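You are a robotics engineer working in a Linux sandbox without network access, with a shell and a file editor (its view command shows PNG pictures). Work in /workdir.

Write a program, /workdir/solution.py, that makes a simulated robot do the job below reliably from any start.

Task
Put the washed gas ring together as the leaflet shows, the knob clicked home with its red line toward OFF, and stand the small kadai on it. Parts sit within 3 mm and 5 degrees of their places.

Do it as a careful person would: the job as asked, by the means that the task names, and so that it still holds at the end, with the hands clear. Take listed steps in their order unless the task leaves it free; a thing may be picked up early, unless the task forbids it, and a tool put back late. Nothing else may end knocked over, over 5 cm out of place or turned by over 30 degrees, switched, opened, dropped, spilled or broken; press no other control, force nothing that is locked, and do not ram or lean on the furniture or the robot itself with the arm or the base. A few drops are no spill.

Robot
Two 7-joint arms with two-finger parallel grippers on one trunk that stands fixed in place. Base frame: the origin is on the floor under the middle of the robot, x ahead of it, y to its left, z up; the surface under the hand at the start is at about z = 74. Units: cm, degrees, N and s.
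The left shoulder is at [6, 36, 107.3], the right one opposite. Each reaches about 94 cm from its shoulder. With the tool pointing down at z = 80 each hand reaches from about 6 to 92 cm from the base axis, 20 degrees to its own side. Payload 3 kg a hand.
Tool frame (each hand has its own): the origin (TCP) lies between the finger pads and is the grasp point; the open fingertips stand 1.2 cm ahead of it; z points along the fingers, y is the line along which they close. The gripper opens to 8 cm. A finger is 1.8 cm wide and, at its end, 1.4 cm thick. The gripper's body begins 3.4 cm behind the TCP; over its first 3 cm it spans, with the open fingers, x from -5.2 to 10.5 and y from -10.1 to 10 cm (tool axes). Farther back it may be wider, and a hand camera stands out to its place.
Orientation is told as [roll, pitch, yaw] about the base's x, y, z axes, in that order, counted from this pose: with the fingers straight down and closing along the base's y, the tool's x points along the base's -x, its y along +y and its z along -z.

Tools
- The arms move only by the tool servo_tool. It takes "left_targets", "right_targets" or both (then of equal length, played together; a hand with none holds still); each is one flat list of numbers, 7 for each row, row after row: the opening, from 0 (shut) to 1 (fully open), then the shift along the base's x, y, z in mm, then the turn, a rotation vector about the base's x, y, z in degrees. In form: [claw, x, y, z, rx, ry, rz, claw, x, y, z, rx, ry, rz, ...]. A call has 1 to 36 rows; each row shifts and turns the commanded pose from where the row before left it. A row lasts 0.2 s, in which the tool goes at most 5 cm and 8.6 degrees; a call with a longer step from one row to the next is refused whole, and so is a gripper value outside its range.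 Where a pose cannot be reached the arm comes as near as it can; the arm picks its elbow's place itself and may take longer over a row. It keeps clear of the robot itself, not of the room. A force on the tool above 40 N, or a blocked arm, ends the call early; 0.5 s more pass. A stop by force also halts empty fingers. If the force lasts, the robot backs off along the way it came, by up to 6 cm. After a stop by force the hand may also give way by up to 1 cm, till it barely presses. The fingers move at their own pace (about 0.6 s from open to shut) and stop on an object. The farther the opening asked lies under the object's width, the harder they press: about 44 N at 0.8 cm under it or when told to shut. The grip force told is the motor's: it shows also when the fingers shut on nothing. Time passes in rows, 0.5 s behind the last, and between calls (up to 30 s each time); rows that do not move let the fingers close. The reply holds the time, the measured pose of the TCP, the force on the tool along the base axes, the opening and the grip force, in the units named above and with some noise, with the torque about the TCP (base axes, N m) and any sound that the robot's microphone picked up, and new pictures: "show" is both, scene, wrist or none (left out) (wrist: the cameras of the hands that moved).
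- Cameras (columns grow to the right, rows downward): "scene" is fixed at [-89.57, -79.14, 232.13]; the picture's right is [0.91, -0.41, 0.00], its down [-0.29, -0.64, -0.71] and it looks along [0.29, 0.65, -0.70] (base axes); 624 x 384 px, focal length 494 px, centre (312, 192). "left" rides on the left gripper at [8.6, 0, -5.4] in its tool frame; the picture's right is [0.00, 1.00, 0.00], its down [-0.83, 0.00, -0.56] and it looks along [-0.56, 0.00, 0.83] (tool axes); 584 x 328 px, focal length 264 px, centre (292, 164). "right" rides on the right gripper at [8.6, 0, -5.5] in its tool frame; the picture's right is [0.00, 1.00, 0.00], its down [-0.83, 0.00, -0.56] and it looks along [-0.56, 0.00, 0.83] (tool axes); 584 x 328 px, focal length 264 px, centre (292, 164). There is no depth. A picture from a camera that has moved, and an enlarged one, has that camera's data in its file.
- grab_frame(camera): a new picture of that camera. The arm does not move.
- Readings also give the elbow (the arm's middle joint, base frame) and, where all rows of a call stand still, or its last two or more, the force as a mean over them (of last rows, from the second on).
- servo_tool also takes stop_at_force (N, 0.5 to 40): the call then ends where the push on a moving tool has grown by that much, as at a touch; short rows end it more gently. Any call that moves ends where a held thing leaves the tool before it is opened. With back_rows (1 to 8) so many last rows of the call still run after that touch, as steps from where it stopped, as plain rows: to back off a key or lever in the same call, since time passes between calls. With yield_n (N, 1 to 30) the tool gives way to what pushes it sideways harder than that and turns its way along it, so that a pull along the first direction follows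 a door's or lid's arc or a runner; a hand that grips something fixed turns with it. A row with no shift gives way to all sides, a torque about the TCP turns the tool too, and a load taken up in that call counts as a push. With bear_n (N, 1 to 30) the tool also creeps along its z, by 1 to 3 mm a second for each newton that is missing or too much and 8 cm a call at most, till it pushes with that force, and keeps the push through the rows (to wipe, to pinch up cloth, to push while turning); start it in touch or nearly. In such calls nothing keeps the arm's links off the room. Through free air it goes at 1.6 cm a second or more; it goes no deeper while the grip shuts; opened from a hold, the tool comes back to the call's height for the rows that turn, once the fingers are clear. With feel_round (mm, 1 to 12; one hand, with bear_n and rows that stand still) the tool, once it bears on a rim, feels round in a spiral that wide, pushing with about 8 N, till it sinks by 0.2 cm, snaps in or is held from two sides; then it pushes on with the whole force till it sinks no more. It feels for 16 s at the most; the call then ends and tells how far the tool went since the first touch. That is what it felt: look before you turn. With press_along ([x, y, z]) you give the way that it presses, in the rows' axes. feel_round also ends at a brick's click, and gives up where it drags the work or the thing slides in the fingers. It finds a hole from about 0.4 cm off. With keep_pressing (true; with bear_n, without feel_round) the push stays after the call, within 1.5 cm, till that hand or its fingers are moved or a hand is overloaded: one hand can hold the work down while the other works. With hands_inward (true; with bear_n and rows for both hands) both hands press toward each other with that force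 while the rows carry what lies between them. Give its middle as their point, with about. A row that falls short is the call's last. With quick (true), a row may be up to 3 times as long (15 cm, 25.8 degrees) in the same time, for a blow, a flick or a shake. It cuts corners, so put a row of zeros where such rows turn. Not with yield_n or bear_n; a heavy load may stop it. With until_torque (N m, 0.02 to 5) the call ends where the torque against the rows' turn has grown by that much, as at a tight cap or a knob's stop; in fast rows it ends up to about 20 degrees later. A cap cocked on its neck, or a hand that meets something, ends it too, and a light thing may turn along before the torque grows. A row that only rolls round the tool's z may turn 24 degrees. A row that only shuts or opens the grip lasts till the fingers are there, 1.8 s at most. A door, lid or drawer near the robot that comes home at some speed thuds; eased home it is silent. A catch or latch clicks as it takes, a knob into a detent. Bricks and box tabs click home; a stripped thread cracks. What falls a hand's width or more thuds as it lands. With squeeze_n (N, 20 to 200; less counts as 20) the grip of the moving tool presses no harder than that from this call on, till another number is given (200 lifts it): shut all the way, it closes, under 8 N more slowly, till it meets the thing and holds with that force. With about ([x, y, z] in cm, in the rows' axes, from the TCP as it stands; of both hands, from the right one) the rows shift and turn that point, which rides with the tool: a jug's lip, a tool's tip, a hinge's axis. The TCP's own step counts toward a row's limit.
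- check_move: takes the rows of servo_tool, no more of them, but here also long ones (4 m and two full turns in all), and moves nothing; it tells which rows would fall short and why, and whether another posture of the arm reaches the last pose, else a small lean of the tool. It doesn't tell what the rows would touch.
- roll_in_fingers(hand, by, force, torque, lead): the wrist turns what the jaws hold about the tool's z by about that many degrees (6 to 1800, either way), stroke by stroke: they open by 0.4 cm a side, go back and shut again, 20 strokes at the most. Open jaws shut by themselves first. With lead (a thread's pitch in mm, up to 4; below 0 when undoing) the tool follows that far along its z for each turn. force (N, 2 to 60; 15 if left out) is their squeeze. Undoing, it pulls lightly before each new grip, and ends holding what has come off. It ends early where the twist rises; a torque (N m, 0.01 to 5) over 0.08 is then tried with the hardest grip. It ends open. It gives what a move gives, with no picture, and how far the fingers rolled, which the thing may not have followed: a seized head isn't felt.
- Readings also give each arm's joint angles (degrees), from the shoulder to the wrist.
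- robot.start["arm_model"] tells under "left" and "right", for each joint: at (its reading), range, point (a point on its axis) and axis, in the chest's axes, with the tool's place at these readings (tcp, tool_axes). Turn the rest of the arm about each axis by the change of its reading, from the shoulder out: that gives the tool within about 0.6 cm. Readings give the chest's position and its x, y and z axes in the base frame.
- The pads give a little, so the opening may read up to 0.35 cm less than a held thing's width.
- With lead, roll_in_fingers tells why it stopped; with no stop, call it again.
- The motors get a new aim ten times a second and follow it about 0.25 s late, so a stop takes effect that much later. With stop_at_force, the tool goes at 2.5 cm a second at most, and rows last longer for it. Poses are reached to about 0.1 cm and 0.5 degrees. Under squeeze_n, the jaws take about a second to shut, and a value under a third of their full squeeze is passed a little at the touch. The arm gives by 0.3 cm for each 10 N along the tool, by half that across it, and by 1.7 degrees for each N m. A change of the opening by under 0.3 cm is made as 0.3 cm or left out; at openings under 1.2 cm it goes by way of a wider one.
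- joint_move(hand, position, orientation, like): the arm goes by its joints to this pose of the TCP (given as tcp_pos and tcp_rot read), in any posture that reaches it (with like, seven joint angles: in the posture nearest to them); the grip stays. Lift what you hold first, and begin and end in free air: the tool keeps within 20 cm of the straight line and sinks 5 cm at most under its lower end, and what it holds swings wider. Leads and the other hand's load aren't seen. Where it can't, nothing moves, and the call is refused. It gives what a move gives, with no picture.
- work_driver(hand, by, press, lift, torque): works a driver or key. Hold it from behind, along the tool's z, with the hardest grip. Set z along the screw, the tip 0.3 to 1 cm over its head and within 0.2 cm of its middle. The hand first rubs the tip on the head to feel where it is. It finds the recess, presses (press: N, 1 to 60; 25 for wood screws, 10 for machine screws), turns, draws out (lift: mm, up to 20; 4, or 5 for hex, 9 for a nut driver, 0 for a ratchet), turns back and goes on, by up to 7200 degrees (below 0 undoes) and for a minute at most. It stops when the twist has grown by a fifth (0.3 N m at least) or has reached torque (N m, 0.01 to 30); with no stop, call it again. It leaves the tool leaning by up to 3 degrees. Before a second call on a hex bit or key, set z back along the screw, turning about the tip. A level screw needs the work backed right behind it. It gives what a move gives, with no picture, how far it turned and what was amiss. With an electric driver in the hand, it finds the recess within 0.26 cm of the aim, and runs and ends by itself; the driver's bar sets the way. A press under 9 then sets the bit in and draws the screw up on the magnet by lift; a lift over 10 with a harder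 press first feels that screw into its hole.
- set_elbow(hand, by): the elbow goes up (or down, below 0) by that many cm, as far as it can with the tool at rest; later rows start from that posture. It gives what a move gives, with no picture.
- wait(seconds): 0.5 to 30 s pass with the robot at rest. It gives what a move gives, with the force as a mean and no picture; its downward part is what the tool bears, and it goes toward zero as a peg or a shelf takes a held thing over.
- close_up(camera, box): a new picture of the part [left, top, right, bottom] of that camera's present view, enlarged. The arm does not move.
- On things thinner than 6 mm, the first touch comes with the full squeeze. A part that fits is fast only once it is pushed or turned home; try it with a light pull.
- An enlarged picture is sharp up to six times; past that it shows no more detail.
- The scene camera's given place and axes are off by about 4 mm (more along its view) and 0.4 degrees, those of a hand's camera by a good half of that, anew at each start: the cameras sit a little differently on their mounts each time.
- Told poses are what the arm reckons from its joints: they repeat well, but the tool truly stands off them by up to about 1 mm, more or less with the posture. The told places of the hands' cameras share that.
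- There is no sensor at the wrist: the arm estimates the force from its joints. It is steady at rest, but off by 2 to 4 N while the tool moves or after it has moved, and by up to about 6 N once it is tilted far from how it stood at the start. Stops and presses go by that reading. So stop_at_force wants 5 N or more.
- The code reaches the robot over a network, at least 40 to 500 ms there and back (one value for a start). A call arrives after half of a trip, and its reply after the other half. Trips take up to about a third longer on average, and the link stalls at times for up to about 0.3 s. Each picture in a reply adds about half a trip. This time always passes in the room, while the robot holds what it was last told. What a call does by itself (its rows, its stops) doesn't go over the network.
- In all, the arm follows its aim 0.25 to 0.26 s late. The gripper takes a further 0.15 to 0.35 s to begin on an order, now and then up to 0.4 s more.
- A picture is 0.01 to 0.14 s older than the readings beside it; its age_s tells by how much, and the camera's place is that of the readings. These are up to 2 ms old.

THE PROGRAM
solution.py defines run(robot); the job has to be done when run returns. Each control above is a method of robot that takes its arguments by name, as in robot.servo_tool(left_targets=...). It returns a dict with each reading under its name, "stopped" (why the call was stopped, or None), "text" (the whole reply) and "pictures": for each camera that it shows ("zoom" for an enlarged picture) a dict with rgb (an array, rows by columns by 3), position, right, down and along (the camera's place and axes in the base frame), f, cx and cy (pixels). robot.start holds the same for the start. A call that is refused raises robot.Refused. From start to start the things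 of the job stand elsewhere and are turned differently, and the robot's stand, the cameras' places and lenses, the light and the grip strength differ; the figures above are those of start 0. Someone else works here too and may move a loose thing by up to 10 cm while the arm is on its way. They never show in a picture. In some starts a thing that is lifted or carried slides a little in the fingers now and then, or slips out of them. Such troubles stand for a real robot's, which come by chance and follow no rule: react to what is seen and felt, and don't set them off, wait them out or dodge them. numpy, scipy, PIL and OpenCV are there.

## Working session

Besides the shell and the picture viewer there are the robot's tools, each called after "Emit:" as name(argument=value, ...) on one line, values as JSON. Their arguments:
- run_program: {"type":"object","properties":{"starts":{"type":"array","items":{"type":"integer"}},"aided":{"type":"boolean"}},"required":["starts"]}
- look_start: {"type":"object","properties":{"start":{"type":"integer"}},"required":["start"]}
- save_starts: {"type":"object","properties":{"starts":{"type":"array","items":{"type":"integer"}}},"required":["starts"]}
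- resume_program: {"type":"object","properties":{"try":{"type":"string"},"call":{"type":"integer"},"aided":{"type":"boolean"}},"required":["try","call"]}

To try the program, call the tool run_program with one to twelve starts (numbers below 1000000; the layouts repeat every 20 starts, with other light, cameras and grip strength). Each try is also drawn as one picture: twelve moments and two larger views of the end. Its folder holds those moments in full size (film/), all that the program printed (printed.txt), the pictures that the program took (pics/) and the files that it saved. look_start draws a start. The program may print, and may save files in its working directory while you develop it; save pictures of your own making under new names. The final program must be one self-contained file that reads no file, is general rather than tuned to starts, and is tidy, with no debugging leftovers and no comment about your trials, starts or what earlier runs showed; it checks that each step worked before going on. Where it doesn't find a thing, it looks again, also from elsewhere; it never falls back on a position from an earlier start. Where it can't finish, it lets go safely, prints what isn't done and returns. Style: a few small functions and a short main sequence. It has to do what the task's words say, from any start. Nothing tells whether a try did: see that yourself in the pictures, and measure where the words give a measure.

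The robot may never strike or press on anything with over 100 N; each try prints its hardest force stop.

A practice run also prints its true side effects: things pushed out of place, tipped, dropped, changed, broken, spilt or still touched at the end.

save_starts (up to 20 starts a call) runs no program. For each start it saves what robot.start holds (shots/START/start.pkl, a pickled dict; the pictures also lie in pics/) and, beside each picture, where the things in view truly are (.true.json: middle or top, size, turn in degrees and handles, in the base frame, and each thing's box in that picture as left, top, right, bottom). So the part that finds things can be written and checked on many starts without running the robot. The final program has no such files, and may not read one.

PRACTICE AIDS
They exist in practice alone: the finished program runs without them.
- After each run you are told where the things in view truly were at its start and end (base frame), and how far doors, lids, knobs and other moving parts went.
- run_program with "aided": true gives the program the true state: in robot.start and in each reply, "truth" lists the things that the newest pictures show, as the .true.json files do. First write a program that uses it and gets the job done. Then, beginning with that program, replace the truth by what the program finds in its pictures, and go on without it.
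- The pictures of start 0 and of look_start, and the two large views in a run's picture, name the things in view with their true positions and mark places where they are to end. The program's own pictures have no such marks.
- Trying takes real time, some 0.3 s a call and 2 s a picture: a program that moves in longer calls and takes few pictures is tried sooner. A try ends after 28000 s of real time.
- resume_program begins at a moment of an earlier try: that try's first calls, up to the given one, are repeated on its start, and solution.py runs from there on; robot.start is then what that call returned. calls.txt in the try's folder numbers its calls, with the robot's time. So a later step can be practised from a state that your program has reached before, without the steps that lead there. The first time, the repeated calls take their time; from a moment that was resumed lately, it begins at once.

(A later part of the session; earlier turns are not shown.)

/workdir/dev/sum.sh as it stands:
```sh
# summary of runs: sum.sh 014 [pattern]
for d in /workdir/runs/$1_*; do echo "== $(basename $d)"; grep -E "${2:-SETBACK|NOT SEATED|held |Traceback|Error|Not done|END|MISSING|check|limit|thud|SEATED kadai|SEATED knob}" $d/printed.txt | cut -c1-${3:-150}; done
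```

Emit:
run_program(starts=[0,2,3,4], aided=true)

```text
start 0: the program ran to its end; ended at 375 s after 285 calls; force stops 0; side effects: none; picture: runs/014_start0/film.png
truly, at the start (base frame, cm): single gas ring middle [50.4, 29.3, 78.2], turned -90.0 degrees; round drip tray middle [37.3, 66.0, 75.0], turned -90.0 degrees; grey burner base middle [41.3, 7.5, 75.5], turned -90.0 degrees; brass flame ring middle [34.3, 1.5, 75.0], turned -90.0 degrees; black burner top middle [41.4, -4.5, 75.1], turned -90.0 degrees; four prong pot rest middle [54.1, 57.2, 77.4], turned -90.0 degrees; small aluminium kadai middle [54.9, -1.2, 77.5], turned -90.0 degrees; teal drying tray middle [46.9, -1.3, 74.6], turned -90.0 degrees; yellow napkin middle [66.1, -30.9, 74.6], its own corners [[58.7, -30.8, 74.1], [48.4, -40.4, 74.2], [67.1, -24.7, 74.2], [85.5, -24.3, 74.9]], 54% lying open
truly, at the end (base frame, cm): single gas ring middle [50.4, 29.2, 78.2], turned -90.0 degrees; round drip tray middle [53.2, 29.2, 80.6], turned -91.0 degrees; four prong pot rest middle [53.1, 29.2, 83.0], turned -94.0 degrees; small aluminium kadai middle [53.1, 29.2, 89.1], turned 90.0 degrees; black gas ring knob middle [40.5, 21.8, 81.5], turned -93.0 degrees; blue drying tray middle [46.5, 60.8, 74.6], turned -90.0 degrees
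w 0.43
 335.5 #269    see l o063 kadai score 0.73 vis 0.18 [51.31 33.61 91.80 | 0.2 0.0 179.2]  err [ 0.21 -0.39  0.3 ] yaw -0.8 truetilt 0
 335.5 #270    see l o064 pot rest score 0.73 vis 0.15 [53.27 28.81 80.12 | -0.0 -0.0 -138.6]  err [ 0.17 -0.39  0.12] yaw 0.4 truetilt 0
 351.7 #274    see l o065 kadai score 0.86 vis 0.18 [53.10 28.72 89.19 | 0.2 -0.5 179.4]  err [ 0.1  -0.38  0.39] yaw -0.6 truetilt 0
 357.9 #277    ! servo_tool stopped in row 6 (left hand): the force on the tool changed by as much as was asked; the c None
 357.9 #277    feel off [0.02 0.05 0.32] F [-0.6 -1.7 -1.9]
 359.4 #278    open 2.8 w 2.84 F [-0.6 -1.7  0.8]
 363.3 #282    see l o066 kadai score 0.76 vis 0.79 [53.29 28.81 86.26 | 0.2 -0.3 -179.5]  err [ 0.19 -0.39  0.26] yaw 0.5 truetilt 0
 363.3 #283    see l o067 pot rest score 0.78 vis 0.16 [53.31 28.81 80.11 | -0.0 -0.0 -138.5]  err [ 0.21 -0.39  0.11] yaw 0.5 truetilt 0
 363.3 #283 SEATED kadai [0.02 -0.00 0.26 | 0.2 -0.3 1.0]
 375.0 #285 END cpu 15

start 2: the program ran to its end; ended at 116 s after 73 calls; force stops 0; side effects: none; picture: runs/014_start2/film.png
truly, at the start (base frame, cm): single gas ring middle [66.6, 18.1, 78.2], turned -80.0 degrees; round drip tray middle [54.3, 56.8, 75.0], turned -90.0 degrees; grey burner base middle [56.5, -3.2, 75.5], turned -90.0 degrees; brass flame ring middle [48.6, -10.6, 75.0], turned 6.0 degrees; black burner top middle [56.5, -15.2, 75.1], turned -90.0 degrees; four prong pot rest middle [71.1, 47.9, 77.4], turned -90.0 degrees; small aluminium kadai middle [70.0, -12.0, 77.5], turned -90.0 degrees; black gas ring knob middle [62.4, -28.8, 75.2], turned -171.0 degrees; teal drying tray middle [62.0, -12.0, 74.6], turned -90.0 degrees
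truly, at the end (base frame, cm): single gas ring middle [66.6, 18.1, 78.2], turned -80.0 degrees; grey burner base middle [57.1, -1.3, 75.5], turned -85.0 degrees; brass flame ring middle [48.6, -10.6, 75.0], turned 6.0 degrees; black burner top middle [56.5, -15.2, 75.1], turned -90.0 degrees; four prong pot rest middle [71.1, 47.9, 77.4], turned -90.0 degrees; small aluminium kadai middle [70.0, -12.0, 77.5], turned -90.0 degrees; black gas ring knob middle [62.4, -28.8, 75.2], turned -171.0 degrees; teal drying tray middle [62.0, -12.0, 74.6], turned -90.0 degrees; gas ring leaflet middle [93.0, 18.0, 87.3], turned -90.0 degrees
       ~~~~^^^^^^^^^^^^^^^
  File "solution.py", line 827, in run
    while to_do and do_step(hands, table, to_do[0]):
                    ~~~~~~~^^^^^^^^^^^^^^^^^^^^^^^^
  File "solution.py", line 818, in do_step
    free_hands(hands, table, step)
    ~~~~~~~~~~^^^^^^^^^^^^^^^^^^^^
  File "solution.py", line 800, in free_hands
    hand.travel(raised(hand.taken_from, 3), hand.taken_from[2, 3] + table.top(step.part) - TABLE_Z + 2)
    ~~~~~~~~~~~^^^^^^^^^^^^^^^^^^^^^^^^^^^^^^^^^^^^^^^^^^^^^^^^^^^^^^^^^^^^^^^^^^^^^^^^^^^^^^^^^^^^^^^^
  File "solution.py", line 469, in travel
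    self.move(target)
    ~~~~~~~~~^^^^^^^^
  File "solution.py", line 457, in move
    reply = self.play(self.rows(self.pose, target, [*(time * time * (3 - 2 * time)), 1]))
  File "solution.py", line 892, in _pl
    r=_play(h,rows,**k)
  File "solution.py", line 448, in play
    raise Setback("the part has slipped out of the fingers")
<run_path>.Setback: the part has slipped out of the fingers
 115.8 #73 END cpu 7

start 3: the program ran to its end; ended at 805 s after 693 calls; force stops 1, the hardest at 40 N; side effects: none; picture: runs/014_start3/film.png
truly, at the start (base frame, cm): single gas ring middle [53.4, 12.6, 78.2], turned -100.0 degrees; round drip tray middle [41.9, 51.2, 75.0], turned -88.0 degrees; grey burner base middle [44.9, -7.7, 75.5], turned -17.0 degrees; brass flame ring middle [38.8, -16.2, 75.0], turned 180.0 degrees; black burner top middle [46.1, -21.6, 75.1], turned -94.0 degrees; four prong pot rest middle [60.2, 51.1, 77.4], turned -95.0 degrees; small aluminium kadai middle [59.8, -19.5, 77.5], turned -94.0 degrees; black gas ring knob middle [46.8, -28.3, 75.6], turned -90.0 degrees; gas ring leaflet middle [82.7, 13.0, 87.3], turned -90.0 degrees; teal drying tray middle [51.8, -18.9, 74.6], turned -94.0 degrees; blue drying tray middle [51.3, 46.2, 74.6], turned -88.0 degrees
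truly, at the end (base frame, cm): single gas ring middle [53.4, 12.6, 78.2], turned -100.0 degrees; round drip tray middle [56.2, 12.1, 80.6], turned -98.0 degrees; grey burner base middle [56.2, 12.1, 82.3], turned 3.0 degrees; brass flame ring middle [56.3, 12.0, 83.5], turned 170.0 degrees; black burner top middle [56.2, 12.1, 84.2], turned -105.0 degrees; four prong pot rest middle [56.1, 12.1, 83.0], turned -100.0 degrees; small aluminium kadai middle [55.9, 12.0, 89.1], turned -104.0 degrees; black gas ring knob middle [42.4, 6.9, 81.5], turned -100.0 degrees; blue drying tray middle [51.3, 46.2, 74.6], turned -88.0 degrees
| -8.7 -17.5 110.6] was [-0.07 -6.35 -6.03 | -6.3 -18.4 111.2] w 0.35
 785.1 #679    see r o148 kadai score 0.75 vis 0.21 [56.37 16.39 91.18 | 1.9 -0.6 170.0]  err [ 0.17 -0.01  0.38] yaw 6.0 truetilt 2
 785.1 #679    held [-0.34 -6.37 -6.07 | -6.1 -18.3 108.8] was [0.05 -6.35 -5.93 | -8.7 -17.5 110.6] w 0.35
 785.1 #680    see r o149 pot rest score 0.59 vis 0.13 [56.09 11.98 79.94 | 0.1 0.1 124.4]  err [-0.01 -0.12 -0.06] yaw -0.6 truetilt 0
 787.3 #683    see r o150 kadai score 0.75 vis 0.21 [56.22 11.98 89.24 | 0.1 0.3 170.4]  err [0.32 0.08 0.04] yaw 4.4 truetilt 0
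 794.5 #687    open 2.8 w 2.75 F [-1.2 -1.3  0. ]
 798.3 #691    see r o151 kadai score 0.76 vis 0.68 [55.69 11.90 85.99 | -0.2 0.7 -12.4]  err [-0.21 -0.1  -0.01] yaw 1.6 truetilt 0
 798.3 #692    see r o152 pot rest score 0.68 vis 0.18 [56.07 11.98 79.95 | 0.1 0.1 124.5]  err [-0.03 -0.12 -0.05] yaw -0.5 truetilt 0
 798.3 #692 NOT SEATED kadai [-0.36 -0.15 -0.01 | -0.2 0.7 -2.5]
Not done: kadai
 805.3 #693 END cpu 26

start 4: the program ran to its end; ended at 626 s after 413 calls; force stops 0; side effects: none; picture: runs/014_start4/film.png
truly, at the start (base frame, cm): single gas ring middle [46.1, 12.5, 78.2], turned -82.0 degrees; grey burner base middle [42.1, -12.9, 75.5], turned 88.0 degrees; brass flame ring middle [34.4, -8.6, 75.0], turned -83.0 degrees; black burner top middle [41.5, -20.2, 75.1], turned -90.0 degrees; four prong pot rest middle [55.1, 39.3, 77.4], turned -92.0 degrees; small aluminium kadai middle [55.0, -17.0, 77.5], turned -90.0 degrees; black gas ring knob middle [33.1, -34.5, 75.2], turned 98.0 degrees; yellow napkin middle [66.1, -45.9, 74.6], its own corners [[58.7, -45.8, 74.1], [48.4, -55.4, 74.2], [67.1, -39.7, 74.2], [85.5, -39.3, 74.9]], 54% lying open; gas ring leaflet middle [78.3, 11.8, 87.3], turned -89.0 degrees; teal drying tray middle [47.0, -17.0, 74.6], turned -90.0 degrees
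truly, at the end (base frame, cm): single gas ring middle [46.1, 12.5, 78.2], turned -82.0 degrees; round drip tray middle [49.0, 12.9, 80.6], turned -85.0 degrees; grey burner base middle [49.0, 12.9, 82.3], turned 95.0 degrees; brass flame ring middle [49.0, 12.9, 83.5], turned -46.0 degrees; black burner top middle [49.0, 13.0, 84.2], turned -53.0 degrees; four prong pot rest middle [48.9, 12.9, 83.0], turned -173.0 degrees; small aluminium kadai middle [48.6, 13.9, 89.1], turned -78.0 degrees; black gas ring knob middle [37.4, 3.8, 81.5], turned -82.0 degrees; blue drying tray middle [47.6, 43.2, 74.6], turned -92.0 degrees
77 F [-1.1 -1.8 -0.5]
 570.5 #385 survey kadai [52.36 14.21 80.00 | 0.0 0.0 19.6] err [ 3.76  0.31 -6.  ] yaw 7.6 truetilt 0
 574.3 #387 grip kadai left [58.50 19.29 83.50 | -19.0 0.0 -50.4] seat [48.92 12.90 85.90 | -0.0 0.0 7.3] clear 1.7
 579.2 #389    NOT FOUND kadai 0.29 o077
 579.2 #389       search left kadai 0.26 [44.98 12.66 80.00 | -0.0 -0.0 138.6]
 579.2 #389 SETBACK the kadai is not where it was
the kadai is not where it was
 580.8 #390    open 2.8 w 2.8 F [-1.3  0.3 -1.4]
 608.3 #405 survey kadai [52.49 14.13 80.01 | -0.0 -0.0 19.8] err [ 3.89  0.23 -5.99] yaw 7.8 truetilt 0
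 612.1 #407 grip kadai left [57.64 20.21 83.51 | -19.0 0.0 -40.2] seat [48.92 12.90 85.90 | -0.0 0.0 7.3] clear 1.0
 616.6 #409    NOT FOUND kadai 0.15 o078
 616.6 #409       search left kadai 0.30 [45.60 12.31 80.00 | -0.0 0.0 143.0]
 616.6 #409 SETBACK the kadai is not where it was
the kadai is not where it was
 618.2 #410    open 2.8 w 2.78 F [-1.3 -1.4  0.5]
Not done: kadai
 625.7 #413 END cpu 19
```

```bash
cd /workdir; sh dev/sum.sh 014
```

```text
== 014_start0
  29.0 #19    held [0.08 0.12 -1.82 | 0.1 -0.9 0.5] was [-0.03 0.04 -1.72 | -0.1 0.3 0.1] w 5.51
  67.5 #52 SETBACK the burner base is not seen in the hand
 116.5 #81    held [0.02 0.23 -1.78 | -0.1 0.3 59.7] was [-0.01 0.03 -1.77 | -0.2 0.2 59.8] w 5.33
 153.8 #115    held [0.62 0.10 -1.88 | -1.5 -1.7 42.3] was [-0.01 -0.02 -1.44 | 0.0 0.2 40.0] w 5.72
 159.8 #119    held [-0.04 0.23 -1.48 | 0.1 0.1 44.0] was [0.62 0.10 -1.88 | -1.5 -1.7 42.3] w 5.72
 192.2 #149    held [0.39 0.13 -2.02 | -0.1 -2.5 11.3] was [-0.03 0.05 -1.80 | 0.3 0.1 9.9] w 5.72
 198.3 #153    held [0.03 0.24 -1.78 | 0.2 -0.4 11.1] was [0.39 0.13 -2.02 | -0.1 -2.5 11.3] w 5.72
 227.5 #178    held [6.50 0.21 -5.31 | -0.0 0.1 92.4] was [6.52 -0.01 -5.31 | -0.1 0.1 90.3] w 0.4
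 267.3 #212    held [0.53 0.00 -2.18 | -0.3 -0.0 110.7] was [0.01 -0.02 -1.92 | -0.0 -0.1 110.1] w 2.7
 273.9 #216    held [1.25 0.04 -2.49 | -2.9 0.8 110.3] was [0.53 0.00 -2.18 | -0.3 -0.0 110.7] w 2.7
 287.5 #229    held [0.18 0.16 -1.97 | -3.4 0.8 111.5] was [1.24 0.06 -2.49 | -3.1 0.8 109.7] w 2.7
 289.9 #233    held [0.01 0.24 -1.93 | -0.7 -0.3 112.9] was [0.18 0.16 -1.97 | -3.4 0.8 111.5] w 2.7
 308.0 #249 SEATED knob [0.01 0.03 0.25 | -0.1 -0.0 -1.8]
 325.1 #265    held [-0.11 6.48 -5.98 | -14.9 12.3 39.1] was [-0.03 6.41 -5.89 | -15.2 12.5 38.4] w 0.43
 363.3 #283 SEATED kadai [0.02 -0.00 0.26 | 0.2 -0.3 1.0]
 375.0 #285 END cpu 15
== 014_start2
  38.5 #27    held [0.01 0.01 -1.91 | -0.6 -2.9 10.1] was [-0.09 0.00 -1.82 | -0.1 -0.8 10.3] w 5.42
  71.4 #51    ! servo_tool stopped in row 5 (left hand): the held thing left the tool; the commanded pose is now the  None
  71.4 #51 SETBACK the part has slipped out of the fingers
 114.5 #72    ! servo_tool stopped in row 7 (left hand): the held thing left the tool; the commanded pose is now the  None
 114.5 #72 SETBACK the left hand did not arrive: stopped in row 7 (left hand): the held thing left the tool; the commanded pose is now the measured on
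the left hand did not arrive: stopped in row 7 (left hand): the held thing left the tool; the commanded pose is now the measured one
 115.8 #73 SETBACK the part has slipped out of the fingers
Traceback (most recent call last):
<run_path>.Setback: the left hand did not arrive: stopped in row 7 (left hand): the held thing left the tool; the commanded pose is now the measured o
Traceback (most recent call last):
== 014_start3
 182.3 #146    held [6.32 0.01 -5.52 | 1.0 0.0 90.1] was [6.44 0.01 -5.37 | -0.3 0.0 90.0] w 0.4
 218.3 #178    held [0.00 0.01 -1.89 | -0.0 -0.3 32.0] was [-0.02 0.01 -1.93 | 0.3 0.2 29.7] w 2.82
 224.0 #182    held [0.86 0.04 -2.30 | -0.4 -0.7 33.2] was [0.00 0.01 -1.89 | -0.0 -0.3 32.0] w 2.79
 237.1 #195    held [0.83 0.04 -2.26 | -1.1 -1.7 30.7] was [0.92 0.05 -2.32 | -0.6 -0.9 32.8] w 2.77
 262.1 #218 SETBACK the knob does not go onto its seat
 311.2 #247    held [-0.01 -0.00 -1.83 | 0.5 0.6 29.6] was [-0.07 -0.11 -1.76 | 0.2 0.5 30.2] w 2.82
 319.1 #255    held [0.72 0.05 -2.15 | -0.7 -0.8 30.3] was [-0.10 -0.00 -1.77 | -0.2 -0.3 28.7] w 2.79
 332.4 #268    held [0.69 0.05 -2.14 | -0.3 0.2 29.3] was [0.72 0.05 -2.14 | -1.0 -1.2 29.7] w 2.77
 355.3 #287 SETBACK the knob does not go onto its seat
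 407.9 #318    held [0.82 0.03 -2.37 | 1.9 4.3 20.7] was [0.01 0.01 -1.84 | 0.1 -0.3 21.5] w 2.75
 427.5 #339    ! servo_tool stopped in row 1 (right hand): the force on the tool passed its limit at 40 N (the reading None
 436.5 #350    held [0.92 0.02 -2.38 | 0.9 1.9 19.9] was [0.89 0.02 -2.43 | 1.6 3.6 20.2] w 2.75
 438.7 #354    held [0.77 0.05 -2.23 | 0.4 0.6 20.7] was [0.92 0.02 -2.38 | 0.9 1.9 19.9] w 2.75
 449.9 #363    held [0.94 0.03 -2.41 | 0.8 1.9 20.1] was [0.77 0.05 -2.23 | 0.4 0.6 20.7] w 2.75
 452.1 #367    held [0.77 0.04 -2.66 | 1.5 3.8 19.6] was [0.94 0.03 -2.41 | 0.8 1.9 20.1] w 2.75
 472.6 #387 SETBACK the knob does not go onto its seat
 522.2 #416    held [0.05 -0.00 -1.78 | -0.0 -0.0 21.4] was [0.06 -0.03 -1.83 | 0.2 0.6 20.0] w 2.75
 528.0 #420    held [0.95 0.00 -2.65 | 1.9 5.0 22.1] was [0.05 -0.00 -1.78 | -0.0 -0.0 21.4] w 2.75
 530.2 #424    held [1.03 0.01 -2.62 | 0.3 1.5 22.2] was [0.95 0.00 -2.65 | 1.9 5.0 22.1] w 2.75
 551.5 #446    held [0.22 0.00 -1.86 | -3.4 -7.7 22.2] was [1.03 0.01 -2.62 | 0.3 1.5 22.2] w 2.75
 572.5 #467 SEATED knob [-0.03 0.00 -0.07 | 0.2 -0.2 -0.2]
 605.3 #496 NOT SEATED kadai [0.34 -0.17 -0.06 | -0.3 0.6 -2.8]
 617.5 #508    held [0.17 -6.41 -6.08 | 8.5 17.6 -67.5] was [-0.16 -6.38 -5.98 | 6.6 18.9 -69.1] w 0.42
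 619.5 #511    held [0.00 -6.45 -6.06 | 7.3 17.6 -68.4] was [0.17 -6.41 -6.08 | 8.5 17.6 -67.5] w 0.44
 633.1 #524 NOT SEATED kadai [-0.46 0.19 -0.07 | 0.2 -0.7 -2.9]
 645.1 #536    held [0.07 -6.42 -6.05 | -8.0 -17.7 110.7] was [-0.00 -6.37 -6.01 | -6.6 -18.8 111.0] w 0.42
 660.5 #552 NOT SEATED kadai [0.40 -0.35 -0.05 | -0.2 0.7 -0.5]
 672.8 #564    held [-0.30 -6.41 -6.04 | 6.5 18.1 -71.6] was [0.03 -6.35 -5.90 | 6.7 18.2 -68.7] w 0.33
 688.1 #580 NOT SEATED kadai [-0.47 0.18 -0.03 | 0.3 -0.6 -3.0]
 700.2 #592    held [1.29 -6.52 -6.95 | -13.7 -15.3 116.2] was [0.01 -6.47 -5.92 | -6.4 -18.6 111.0] w 0.31
 702.4 #595    held [-0.16 -6.55 -6.18 | -7.2 -17.6 108.8] was [1.29 -6.52 -6.95 | -13.7 -15.3 116.2] w 0.31
 704.9 #599    held [-0.30 -6.52 -6.10 | -6.4 -17.7 108.0] was [-0.16 -6.55 -6.18 | -7.2 -17.6 108.8] w 0.31
 716.0 #608 NOT SEATED kadai [-0.63 -0.52 -0.03 | -0.2 0.7 -2.9]
 728.2 #620    held [-0.50 -6.34 -5.95 | 5.5 18.4 -73.2] was [-0.03 -6.32 -5.87 | 6.1 18.3 -69.4] w 0.33
 730.1 #623    held [-0.38 -6.39 -6.07 | 6.1 18.3 -72.5] was [-0.50 -6.34 -5.95 | 5.5 18.4 -73.2] w 0.33
 743.7 #636 NOT SEATED kadai [-0.47 0.10 -0.06 | 0.2 -0.6 -4.4]
 755.9 #648    held [0.78 -6.30 -5.90 | -5.2 -18.4 106.6] was [-0.05 -6.28 -5.92 | -2.9 -19.1 100.4] w 0.29
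 757.8 #651    held [0.66 -6.35 -5.89 | -4.4 -18.3 105.9] was [0.78 -6.30 -5.90 | -5.2 -18.4 106.6] w 0.29
 771.0 #664 NOT SEATED kadai [0.32 0.14 -0.07 | 0.3 -0.6 -1.9]
 783.2 #676    held [0.05 -6.35 -5.93 | -8.7 -17.5 110.6] was [-0.07 -6.35 -6.03 | -6.3 -18.4 111.2] w 0.35
 785.1 #679    held [-0.34 -6.37 -6.07 | -6.1 -18.3 108.8] was [0.05 -6.35 -5.93 | -8.7 -17.5 110.6] w 0.35
 798.3 #692 NOT SEATED kadai [-0.36 -0.15 -0.01 | -0.2 0.7 -2.5]
Not done: kadai
 805.3 #693 END cpu 26
== 014_start4
 241.6 #176 SETBACK the fingers did not close on the knob
 282.4 #203    held [-0.20 -0.00 -1.78 | 1.1 -1.3 -55.5] was [0.01 -0.06 -1.81 | -0.4 -0.2 -50.0] w 2.85
 294.6 #208    held [-0.24 0.01 -1.78 | 0.0 -0.5 -58.2] was [-0.20 -0.00 -1.78 | 1.1 -1.3 -55.5] w 2.85
 317.6 #230 SEATED knob [-0.03 -0.02 -0.04 | -0.0 0.1 0.5]
 335.3 #242    held [1.22 -6.27 -6.09 | 12.9 13.7 -50.3] was [-0.05 -6.28 -5.92 | 9.5 16.7 -58.5] w 0.29
 341.7 #246    held [0.52 -6.30 -5.89 | 10.3 15.1 -54.5] was [1.22 -6.27 -6.09 | 12.9 13.7 -50.3] w 0.29
 356.5 #259 NOT SEATED kadai [0.21 -0.00 0.07 | 0.0 -0.2 -0.5]
 370.4 #271    held [-0.17 -6.43 -6.85 | -6.0 -19.5 123.5] was [0.06 -6.42 -6.04 | -9.9 -16.8 121.8] w 0.29
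 387.8 #287 NOT SEATED kadai [0.27 -0.66 0.07 | 0.0 -0.0 1.3]
 401.4 #299    held [0.28 -6.46 -6.58 | 8.1 17.4 -55.3] was [0.09 -6.48 -5.95 | 9.6 16.2 -58.5] w 0.29
 408.9 #302    held [1.22 -6.48 -6.21 | 12.8 13.6 -51.6] was [0.28 -6.46 -6.58 | 8.1 17.4 -55.3] w 0.29
 411.2 #304 SETBACK the right hand did not arrive: out of reach
 467.6 #329 SETBACK the kadai is not where it was
 504.8 #349 SETBACK the kadai is not where it was
 541.7 #369 SETBACK the kadai is not where it was
 579.2 #389 SETBACK the kadai is not where it was
 616.6 #409 SETBACK the kadai is not where it was
Not done: kadai
 625.7 #413 END cpu 19
```

```bash
cd /workdir && ls && wc -l src/*.py && cat src/a_geometry.py src/b_things.py src/c_vision.py
```

```text
dev
pics
runs
shots
solution.py
src
start0
   81 src/a_geometry.py
  141 src/b_things.py
  140 src/c_vision.py
  144 src/d_hands.py
  142 src/e_table.py
  184 src/f_job.py
  832 total
"""Put the gas ring together as the leaflet shows and stand the kadai on it.

Units are cm and degrees; a pose is a 4 x 4 matrix in the base frame. Things are
found by fitting their edges to the pictures of the hand cameras.
"""
from itertools import product

import cv2
import numpy as np
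from numpy.linalg import inv, norm
from scipy.optimize import least_squares
from scipy.spatial.transform import Rotation


# ---------------------------------------------------------------- geometry

def pose(x=0.0, y=0.0, z=0.0, roll=0.0, pitch=0.0, yaw=0.0):
    matrix = np.eye(4)
    matrix[:3, :3] = Rotation.from_euler("xyz", [roll, pitch, yaw], degrees=True).as_matrix()
    matrix[:3, 3] = x, y, z
    return matrix


def apply(matrix, points):
    return np.asarray(points) @ matrix[:3, :3].T + matrix[:3, 3]


def bearing_of(vector):
    return np.degrees(np.arctan2(vector[1], vector[0]))


def yaw_of(matrix):
    return bearing_of(matrix[:, 0])


def tilt_of(matrix):
    return np.degrees(np.arccos(np.clip(matrix[2, 2], -1, 1)))


def wrap(angle, period=360):
    return (angle + period / 2) % period - period / 2


def span(reach, step):
    return np.arange(-round(reach / step), round(reach / step) + 1) * step


def grid(xs, ys, zs=(0,)):
    return np.stack(np.meshgrid(xs, ys, zs), -1).reshape(-1, 3)


def ring(radius, z, x=0.0, y=0.0):
    """A level circle as an edge: an array of short strokes (n, 2, 3)."""
    count = int(np.clip(14 * radius, 12, 120))
    angle = np.linspace(0, 2 * np.pi, count, endpoint=False)[:, None] + [0, 0.01]
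    return np.stack([x + radius * np.cos(angle), y + radius * np.sin(angle), z + 0 * angle], -1)


def line(start, end, count=8):
    """A straight edge as an array of short strokes (n, 2, 3)."""
    share = (np.arange(count)[:, None] + [0.5, 0.51]) / count
    return np.add(start, share[..., None] * np.subtract(end, start))


def copies(edges, count):
    """The edges repeated evenly round the z axis."""
    return np.vstack([apply(pose(yaw=360 * k / count), edges) for k in range(count)])


def tube(inner, outer, bottom, top, x=0.0, y=0.0):
    return x, y, 0, 0, inner or -1, outer, bottom, top


def block(x0, x1, y0, y1, bottom, top):
    return (x0 + x1) / 2, (y0 + y1) / 2, abs(x1 - x0) / 2 - 0.1, abs(y1 - y0) / 2 - 0.1, -1, 0.1, bottom, top


def side_gap(solid, points):
    """How far the points lie outside the outline of a tube or block."""
    distance = norm(np.maximum(abs(points[..., :2] - solid[:2]) - solid[2:4], 0), axis=-1)
    return np.maximum(distance - solid[5], solid[4] - distance)


# ---------------------------------------------------------------- the things

TABLE_Z, PLATE_Z = 74.0, 80.0
TRAY_FLOOR, TRAY_RIM = 0.4, 1.3                 # over the table
BURNER, SPINDLE = (12.59, 4.21), (0, -3.3)    # on the stove, from its red dot


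def tint(rgb, weights, low, high):
    """From 0 to 1, how strongly a colour leans the given way, whatever its brightness."""
    return np.clip((np.log(rgb + 12) @ np.float32(weights) - low) / (high - low), 0, 1)


def red(rgb):
    return tint(rgb, (1, -1.5, 0.5), 0.25, 0.5)


def brass(rgb):
    return tint(rgb, (-0.7, 1.7, -1), 0.15, 0.3)


def tray_colour(rgb):
    return tint(rgb, (-1, 0.5, 0.5), 0.06, 0.2)


def plain(rgb):
    return 1 - np.maximum(brass(rgb), tray_colour(rgb))


class Shape:
    """A thing in its own frame: origin in the middle of its foot, z up."""

    def __init__(self, name, solids, circles, details=(), outline=(), colour=plain, patch=None, share=0.5, period=0):
        self.name = name
        self.solids = solids                                # tubes and blocks that hide what is behind them
        self.circles = circles                              # edges round the z axis
        self.sharp = np.array([*circles, *details])         # edges to measure by
        self.edges = np.array([*self.sharp, *outline])      # edges to know it by
        self.patch, self.colour, self.share = patch, colour, share      # points, a share of which have the colour
        self.period = period                                # the turn after which it looks the same; 0 if round


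def rings(*sizes, at=(0, 0)):
    return np.vstack([ring(radius, z, *at) for radius, z in sizes])


def loop(*corners, count=8):
    return np.vstack([line(a, b, count) for a, b in zip(corners, corners[1:])])


def rectangle(x, y, z):
    return copies(loop((x, -y, z), (x, y, z), (-x, y, z), count=36), 2)


def handle(side):
    """One edge of the tube that a handle of the kadai is bent from."""
    arms = [line((way * (2.37 + side), 9.2, 5.05), (way * (2.2 + side), 10.8, 5.62), 5) for way in (-1, 1)]
    return np.vstack(arms + [line((-1.4, 11.4 + side, 5.8), (1.4, 11.4 + side, 5.8), 5)])


STOVE = Shape(
    "stove",
    [block(-3, 22.6, -7.4, 15.8, TABLE_Z - PLATE_Z, -0.3), tube(0, 2.3, 0, 1.1, *BURNER),
     tube(0, 1.0, 1.2, 2.2, *BURNER), tube(0, 0.3, 0, 1.6, *SPINDLE)],
    rings((0.555, 0.03)),
    np.vstack([rings((2.3, 0), (2.08, 1.22), (0.646, 2.42), (0.646, 2.42), at=BURNER), rings((1.1, 0.29), at=SPINDLE)]),
    rectangle(12.8, 11.6, 0) + (9.85, 4.2, 0),
    colour=red, patch=ring(0.25, 0), period=360)
DRIP_TRAY = Shape(
    "drip tray",
    [tube(2.4, 2.9, 0.2, 1.05), tube(2.4, 7.0, 0, 0.2), tube(7.0, 7.55, 0.2, 0.95)],
    rings((7.56, 1.0), (2.38, 1.09), (3.1, 0.25)),
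    patch=ring(5, 0.3)[::8])
BASE = Shape(
    "burner base",
    [tube(1.07, 2.7, 0.5, 1.6), tube(1.07, 1.85, 1.6, 2.1)],
    rings((1.058, 2.2), (1.695, 2.2), (2.695, 1.6), (2.695, 0.5)),
    patch=ring(2.3, 1.6)[::2])
FLAME_RING = Shape(
    "flame ring",
    [tube(1.92, 2.9, 0, 1.3)],
    rings((1.91, 1.3), (2.895, 1.3), (2.89, 0.02)),
    colour=brass, patch=ring(2.4, 1.3)[::2])
TOP = Shape(
    "burner top",
    [tube(0, 2.95, 0.6, 1.2)],
    rings((2.9, 1.23), (2.94, 0.6)),
    patch=rings((1, 1.4), (2.4, 1.4))[::2])
POT_REST = Shape(
    "pot rest",
    [tube(7.75, 8.5, 0, 0.7), *[block(3.6 * way, 9.2 * way, -0.2, 0.2, 4.8, 6) for way in (-1, 1)],
     *[block(-0.2, 0.2, 3.6 * way, 9.2 * way, 4.8, 6) for way in (-1, 1)]],
    rings((7.74, 0.7), (8.49, 0.7)),
    copies(np.vstack([line((3.8, y, 5.98), (9, y, 5.98)) for y in (-0.185, 0.185)]), 4),
    patch=ring(8.15, 0.7)[::8], period=90)
KNOB = Shape(
    "knob",
    [tube(0, 1.9, 0, 0.48), tube(0, 1.48, 0.48, 2.2)],
    rings((1.89, 0), (1.89, 0.49), (1.39, 2.24)),
    np.vstack([line((0.1, y, 2.44), (1.25, y, 2.44), 12) for y in (-0.187, 0.187)]),
    colour=red, patch=copies(ring(0.8, 2.44)[:1], 24), share=0.06, period=360)
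KADAI = Shape(
    "kadai",
    [tube(0, 8.6, 4, 5), tube(0, 8.1, 2.5, 4), tube(0, 7.2, 0.5, 2.5)],
    rings((8.665, 5.14)),
    copies(np.vstack([handle(-0.22), handle(0.22)]), 2),
    patch=ring(4, 0.2)[::8], period=180)


class Step:
    """One picture of the leaflet."""

    def __init__(self, part, seat, mate, grips, width, opening, hover=8, peek=(0, 0, 8), press=0):
        self.part = part
        self.seat = seat            # where it belongs, in the stove's frame
        self.mate = mate            # what it sits on
        self.grips = grips          # poses of the hand in the part's frame
        self.width = width          # what the fingers close on
        self.opening = opening      # how wide they come down
        self.hover = hover          # from how far back the hand sees the whole part
        self.peek = peek            # shift of the hand from where it sees the mate past the part
        self.press = press          # the most that it may be pushed with, if it clicks home


def grips_round(z):
    return [pose(z=z, yaw=yaw) for yaw in range(0, 360, 10)]


PRONG_GRIPS = [pose(yaw=yaw) @ pose(-6.5, 0, 5.4) for yaw in range(0, 360, 90)]
WALL_GRIPS = [pose(yaw=side + yaw) @ pose(0, 7.97, 3.5, roll=-19) @ pose(yaw=flip)
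              for side, yaw, flip in product((90, 270), range(-50, 51, 10), (0, 180))]
STEPS = [
    Step(DRIP_TRAY, pose(*BURNER), STOVE, grips_round(1.7), 5.55, 8, peek=(-5.5, 0, 5)),
    Step(BASE, pose(*BURNER, 1.2), STOVE, grips_round(1.7), 5.3, 6.8),
    Step(FLAME_RING, pose(*BURNER, 2.8), BASE, grips_round(1.5), 5.75, 7.1),
    Step(TOP, pose(*BURNER, 3.5), FLAME_RING, grips_round(1.7), 5.8, 7.2),
    Step(POT_REST, pose(*BURNER, yaw=45), DRIP_TRAY, PRONG_GRIPS, 0.4, 2.8),
    Step(KNOB, pose(*SPINDLE, 0.3, yaw=90), STOVE, grips_round(1.8), 2.95, 4.8, press=34),
    Step(KADAI, pose(*BURNER, 6), POT_REST, WALL_GRIPS, 0.4, 2.8, hover=15, peek=(4, 0, 6)),
]


# ---------------------------------------------------------------- seeing

class Picture:
    """One picture together with the pose of the camera that took it."""

    def __init__(self, data, camera):
        self.camera, self.rgb = camera, data["rgb"].astype(np.float32)
        self.f, self.centre = data["f"], np.array([data["cx"], data["cy"]]) - 0.5
        self.soft = cv2.GaussianBlur(np.sqrt(self.rgb), (0, 0), 1.0)
        gx, gy = np.gradient(self.soft, axis=(1, 0))
        xx, yy, xy = (gx * gx).sum(2), (gy * gy).sum(2), (gx * gy).sum(2)
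        self.grain = cv2.GaussianBlur(np.dstack([xx - yy, 2 * xy]) / (xx + yy + 0.04)[..., None], (0, 0), 1.0)

    def pixels(self, points):
        seen = apply(inv(self.camera), points)
        return self.centre + self.f * seen[..., :2] / np.maximum(seen[..., 2:], 0.1)

    def on_level(self, pixels, z):
        """The points at height z that these pixels show."""
        rays = np.c_[(pixels - self.centre) / self.f, np.ones(len(pixels))] @ self.camera[:3, :3].T
        return self.camera[:3, 3] + rays * (z - self.camera[2, 3]) / np.minimum(rays[:, 2:], -0.1)

    def shows(self, points, margin=4):
        pixels = self.pixels(points)
        return ((pixels > margin) & (pixels < np.array(self.rgb.shape[1::-1]) - margin)).all(-1)

    def pixel_size(self, place):
        return norm(place[:3, 3] - self.camera[:3, 3]) / self.f

    def traces(self, points, places):
        """Columns and rows at which the points of a thing show, for each of many places of it."""
        seen = np.float32(inv(self.camera)[:3] @ places) @ np.float32(np.c_[points, np.ones(len(points))].T)
        scale = np.float32(self.f) / np.maximum(seen[:, 2], 0.1)
        return seen[:, 0] * scale + np.float32(self.centre[0]), seen[:, 1] * scale + np.float32(self.centre[1])

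    def agreement(self, shape, edges, places, by_colour=True):
        """For each place, how well the picture shows these edges and the shape's colour (1 at best)."""
        scores, colours = [], shape.colour(self.rgb) / shape.share
        for some in np.array_split(places, len(places) // 2000 + 1):
            (u, v), (u1, v1) = self.traces(edges[:, 0], some), self.traces(edges[:, 1], some)
            a, b, grain = u1 - u, v1 - v, cv2.remap(self.grain, u, v, cv2.INTER_LINEAR)
            along = ((b * b - a * a) * grain[..., 0] - 2 * a * b * grain[..., 1]) / (a * a + b * b + 1e-9)
            colour = cv2.remap(colours, *self.traces(shape.patch[:, 0], some), cv2.INTER_LINEAR).mean(1)
            scores.append(along.mean(1) * (0.2 + 0.8 * np.minimum(colour, 1) if by_colour else 1))
        return np.concatenate(scores)

    def hidden(self, points, solids, place, margin):
        """Which points the solids of a thing at this place hide."""
        points, eye = apply(inv(place), points), apply(inv(place), self.camera[:3, 3])
        hidden = np.zeros(len(points), bool)
        for solid in np.array(solids):
            share = (np.linspace(*solid[6:], 7)[:, None] - points[:, 2]) / (eye[2] - points[:, 2])
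            crossings = points + share[..., None] * (eye - points)
            hidden |= ((side_gap(solid, crossings) < margin) & (share > 0.005) & (share < 1)).any(0)
        return hidden

    def visible(self, edges, shape, place, others):
        """Those of the shape's edges that are in view; others are pairs of solids and their place."""
        points = apply(place, edges[:, 0])
        clear = self.shows(points) & ~self.hidden(points, shape.solids, place, -0.03)
        for solids, where in others:
            clear &= ~self.hidden(points, solids, where, 0.15)
        return edges[clear]

    def nearest_edges(self, strokes, reach):
        """For each stroke, the strongest edge within reach pixels across it: pixel, normal, weight."""
        start, end = self.pixels(strokes).transpose(1, 0, 2)
        normal = (end - start)[:, ::-1] * [1, -1] / norm(end - start, axis=1)[:, None]
        steps = span(reach + 1, 0.5)
        across = (start[:, None] + steps[:, None] * normal[:, None]).astype(np.float32)
        profile = cv2.remap(self.soft, across, None, cv2.INTER_LINEAR, borderMode=cv2.BORDER_REPLICATE)
        slope, steps = norm(profile[:, 2:] - profile[:, :-2], axis=2), steps[2:-2]
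        before, here, after = slope[:, :-2], slope[:, 1:-1], slope[:, 2:]
        peaks = here * (here > before) * (here >= after)
        best = np.arange(len(start)), (np.sqrt(peaks) * np.exp(-(steps / reach) ** 2)).argmax(1)
        fine = 0.25 * (before - after)[best] / np.minimum((before - 2 * here + after)[best], -1e-6)
        offset = steps[best[1]] + np.clip(fine, -0.25, 0.25)
        return start + offset[:, None] * normal, normal, np.clip(peaks[best] / 0.3, 0, 1)

    def fit(self, edges, guess, slack, pivot=None, reaches=(4, 3, 2)):
        """The pose near the guess that lays the edges on the picture.

        The slack tells how freely it may shift along and turn about the axes of the pivot (or its own).
        """
        pivot = guess if pivot is None else pivot
        edges, change = apply(inv(pivot) @ guess, edges), np.zeros(6)
        for reach in reaches:
            found, normal, weight = self.nearest_edges(apply(pivot @ pose(*change), edges), reach)

            def misfit(change):
                miss = weight * ((self.pixels(apply(pivot @ pose(*change), edges[:, 0])) - found) * normal).sum(1)
                return np.r_[miss / np.sqrt(np.hypot(1, miss * 5 / reach)), change / slack]

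            change = least_squares(misfit, change, method="lm", max_nfev=60).x
        return pivot @ pose(*change) @ inv(pivot) @ guess


def shifted(place, shifts):
    """The place moved by each of the shifts (base axes)."""
    places = np.tile(place, (len(shifts), 1, 1))
    places[:, :3, 3] += shifts
    return places


def likely_places(picture, shape, edges, places, count, by_colour=True):
    """The places that agree best with the picture, at least 2 cm apart."""
    if len(edges) < 12 or not len(places):
        return []
    rough = picture.agreement(shape, edges[::len(edges) // 12], places, by_colour)
    places = places[np.argsort(rough)[-4000:]]
    scores, best = picture.agreement(shape, edges, places, by_colour), []
    while len(best) < count and scores.max() > 0.15:
        best.append(places[scores.argmax()])
        scores[norm(places[:, :2, 3] - best[-1][:2, 3], axis=1) < 2] = 0
    return best


def best_turn(picture, shape, place):
    if not shape.period:
        return place
    turns = Rotation.from_euler("z", np.linspace(0, shape.period, 600), degrees=True).as_matrix()
    places = np.tile(place, (len(turns), 1, 1))
    places[:, :3, :3] = place[:3, :3] @ turns
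    return places[picture.agreement(shape, shape.edges, places).argmax()]


def measure(picture, shape, guess, others, slack, pivot=None, least=0.1):
    """The shape's pose near the guess, after a score for how well the picture shows it there."""
    edges = picture.visible(shape.sharp, shape, guess, others)
    if len(edges) < max(10, least * len(shape.sharp)):
        return 0, guess
    place = picture.fit(edges, guess, slack, pivot)
    by_colour = len(picture.visible(shape.patch, shape, place, others)) > 0.7 * len(shape.patch)
    return picture.agreement(shape, edges, place[None], by_colour)[0], place


def best_of(sightings):
    return max(sightings, key=lambda sighting: sighting[0], default=(0, None))
```

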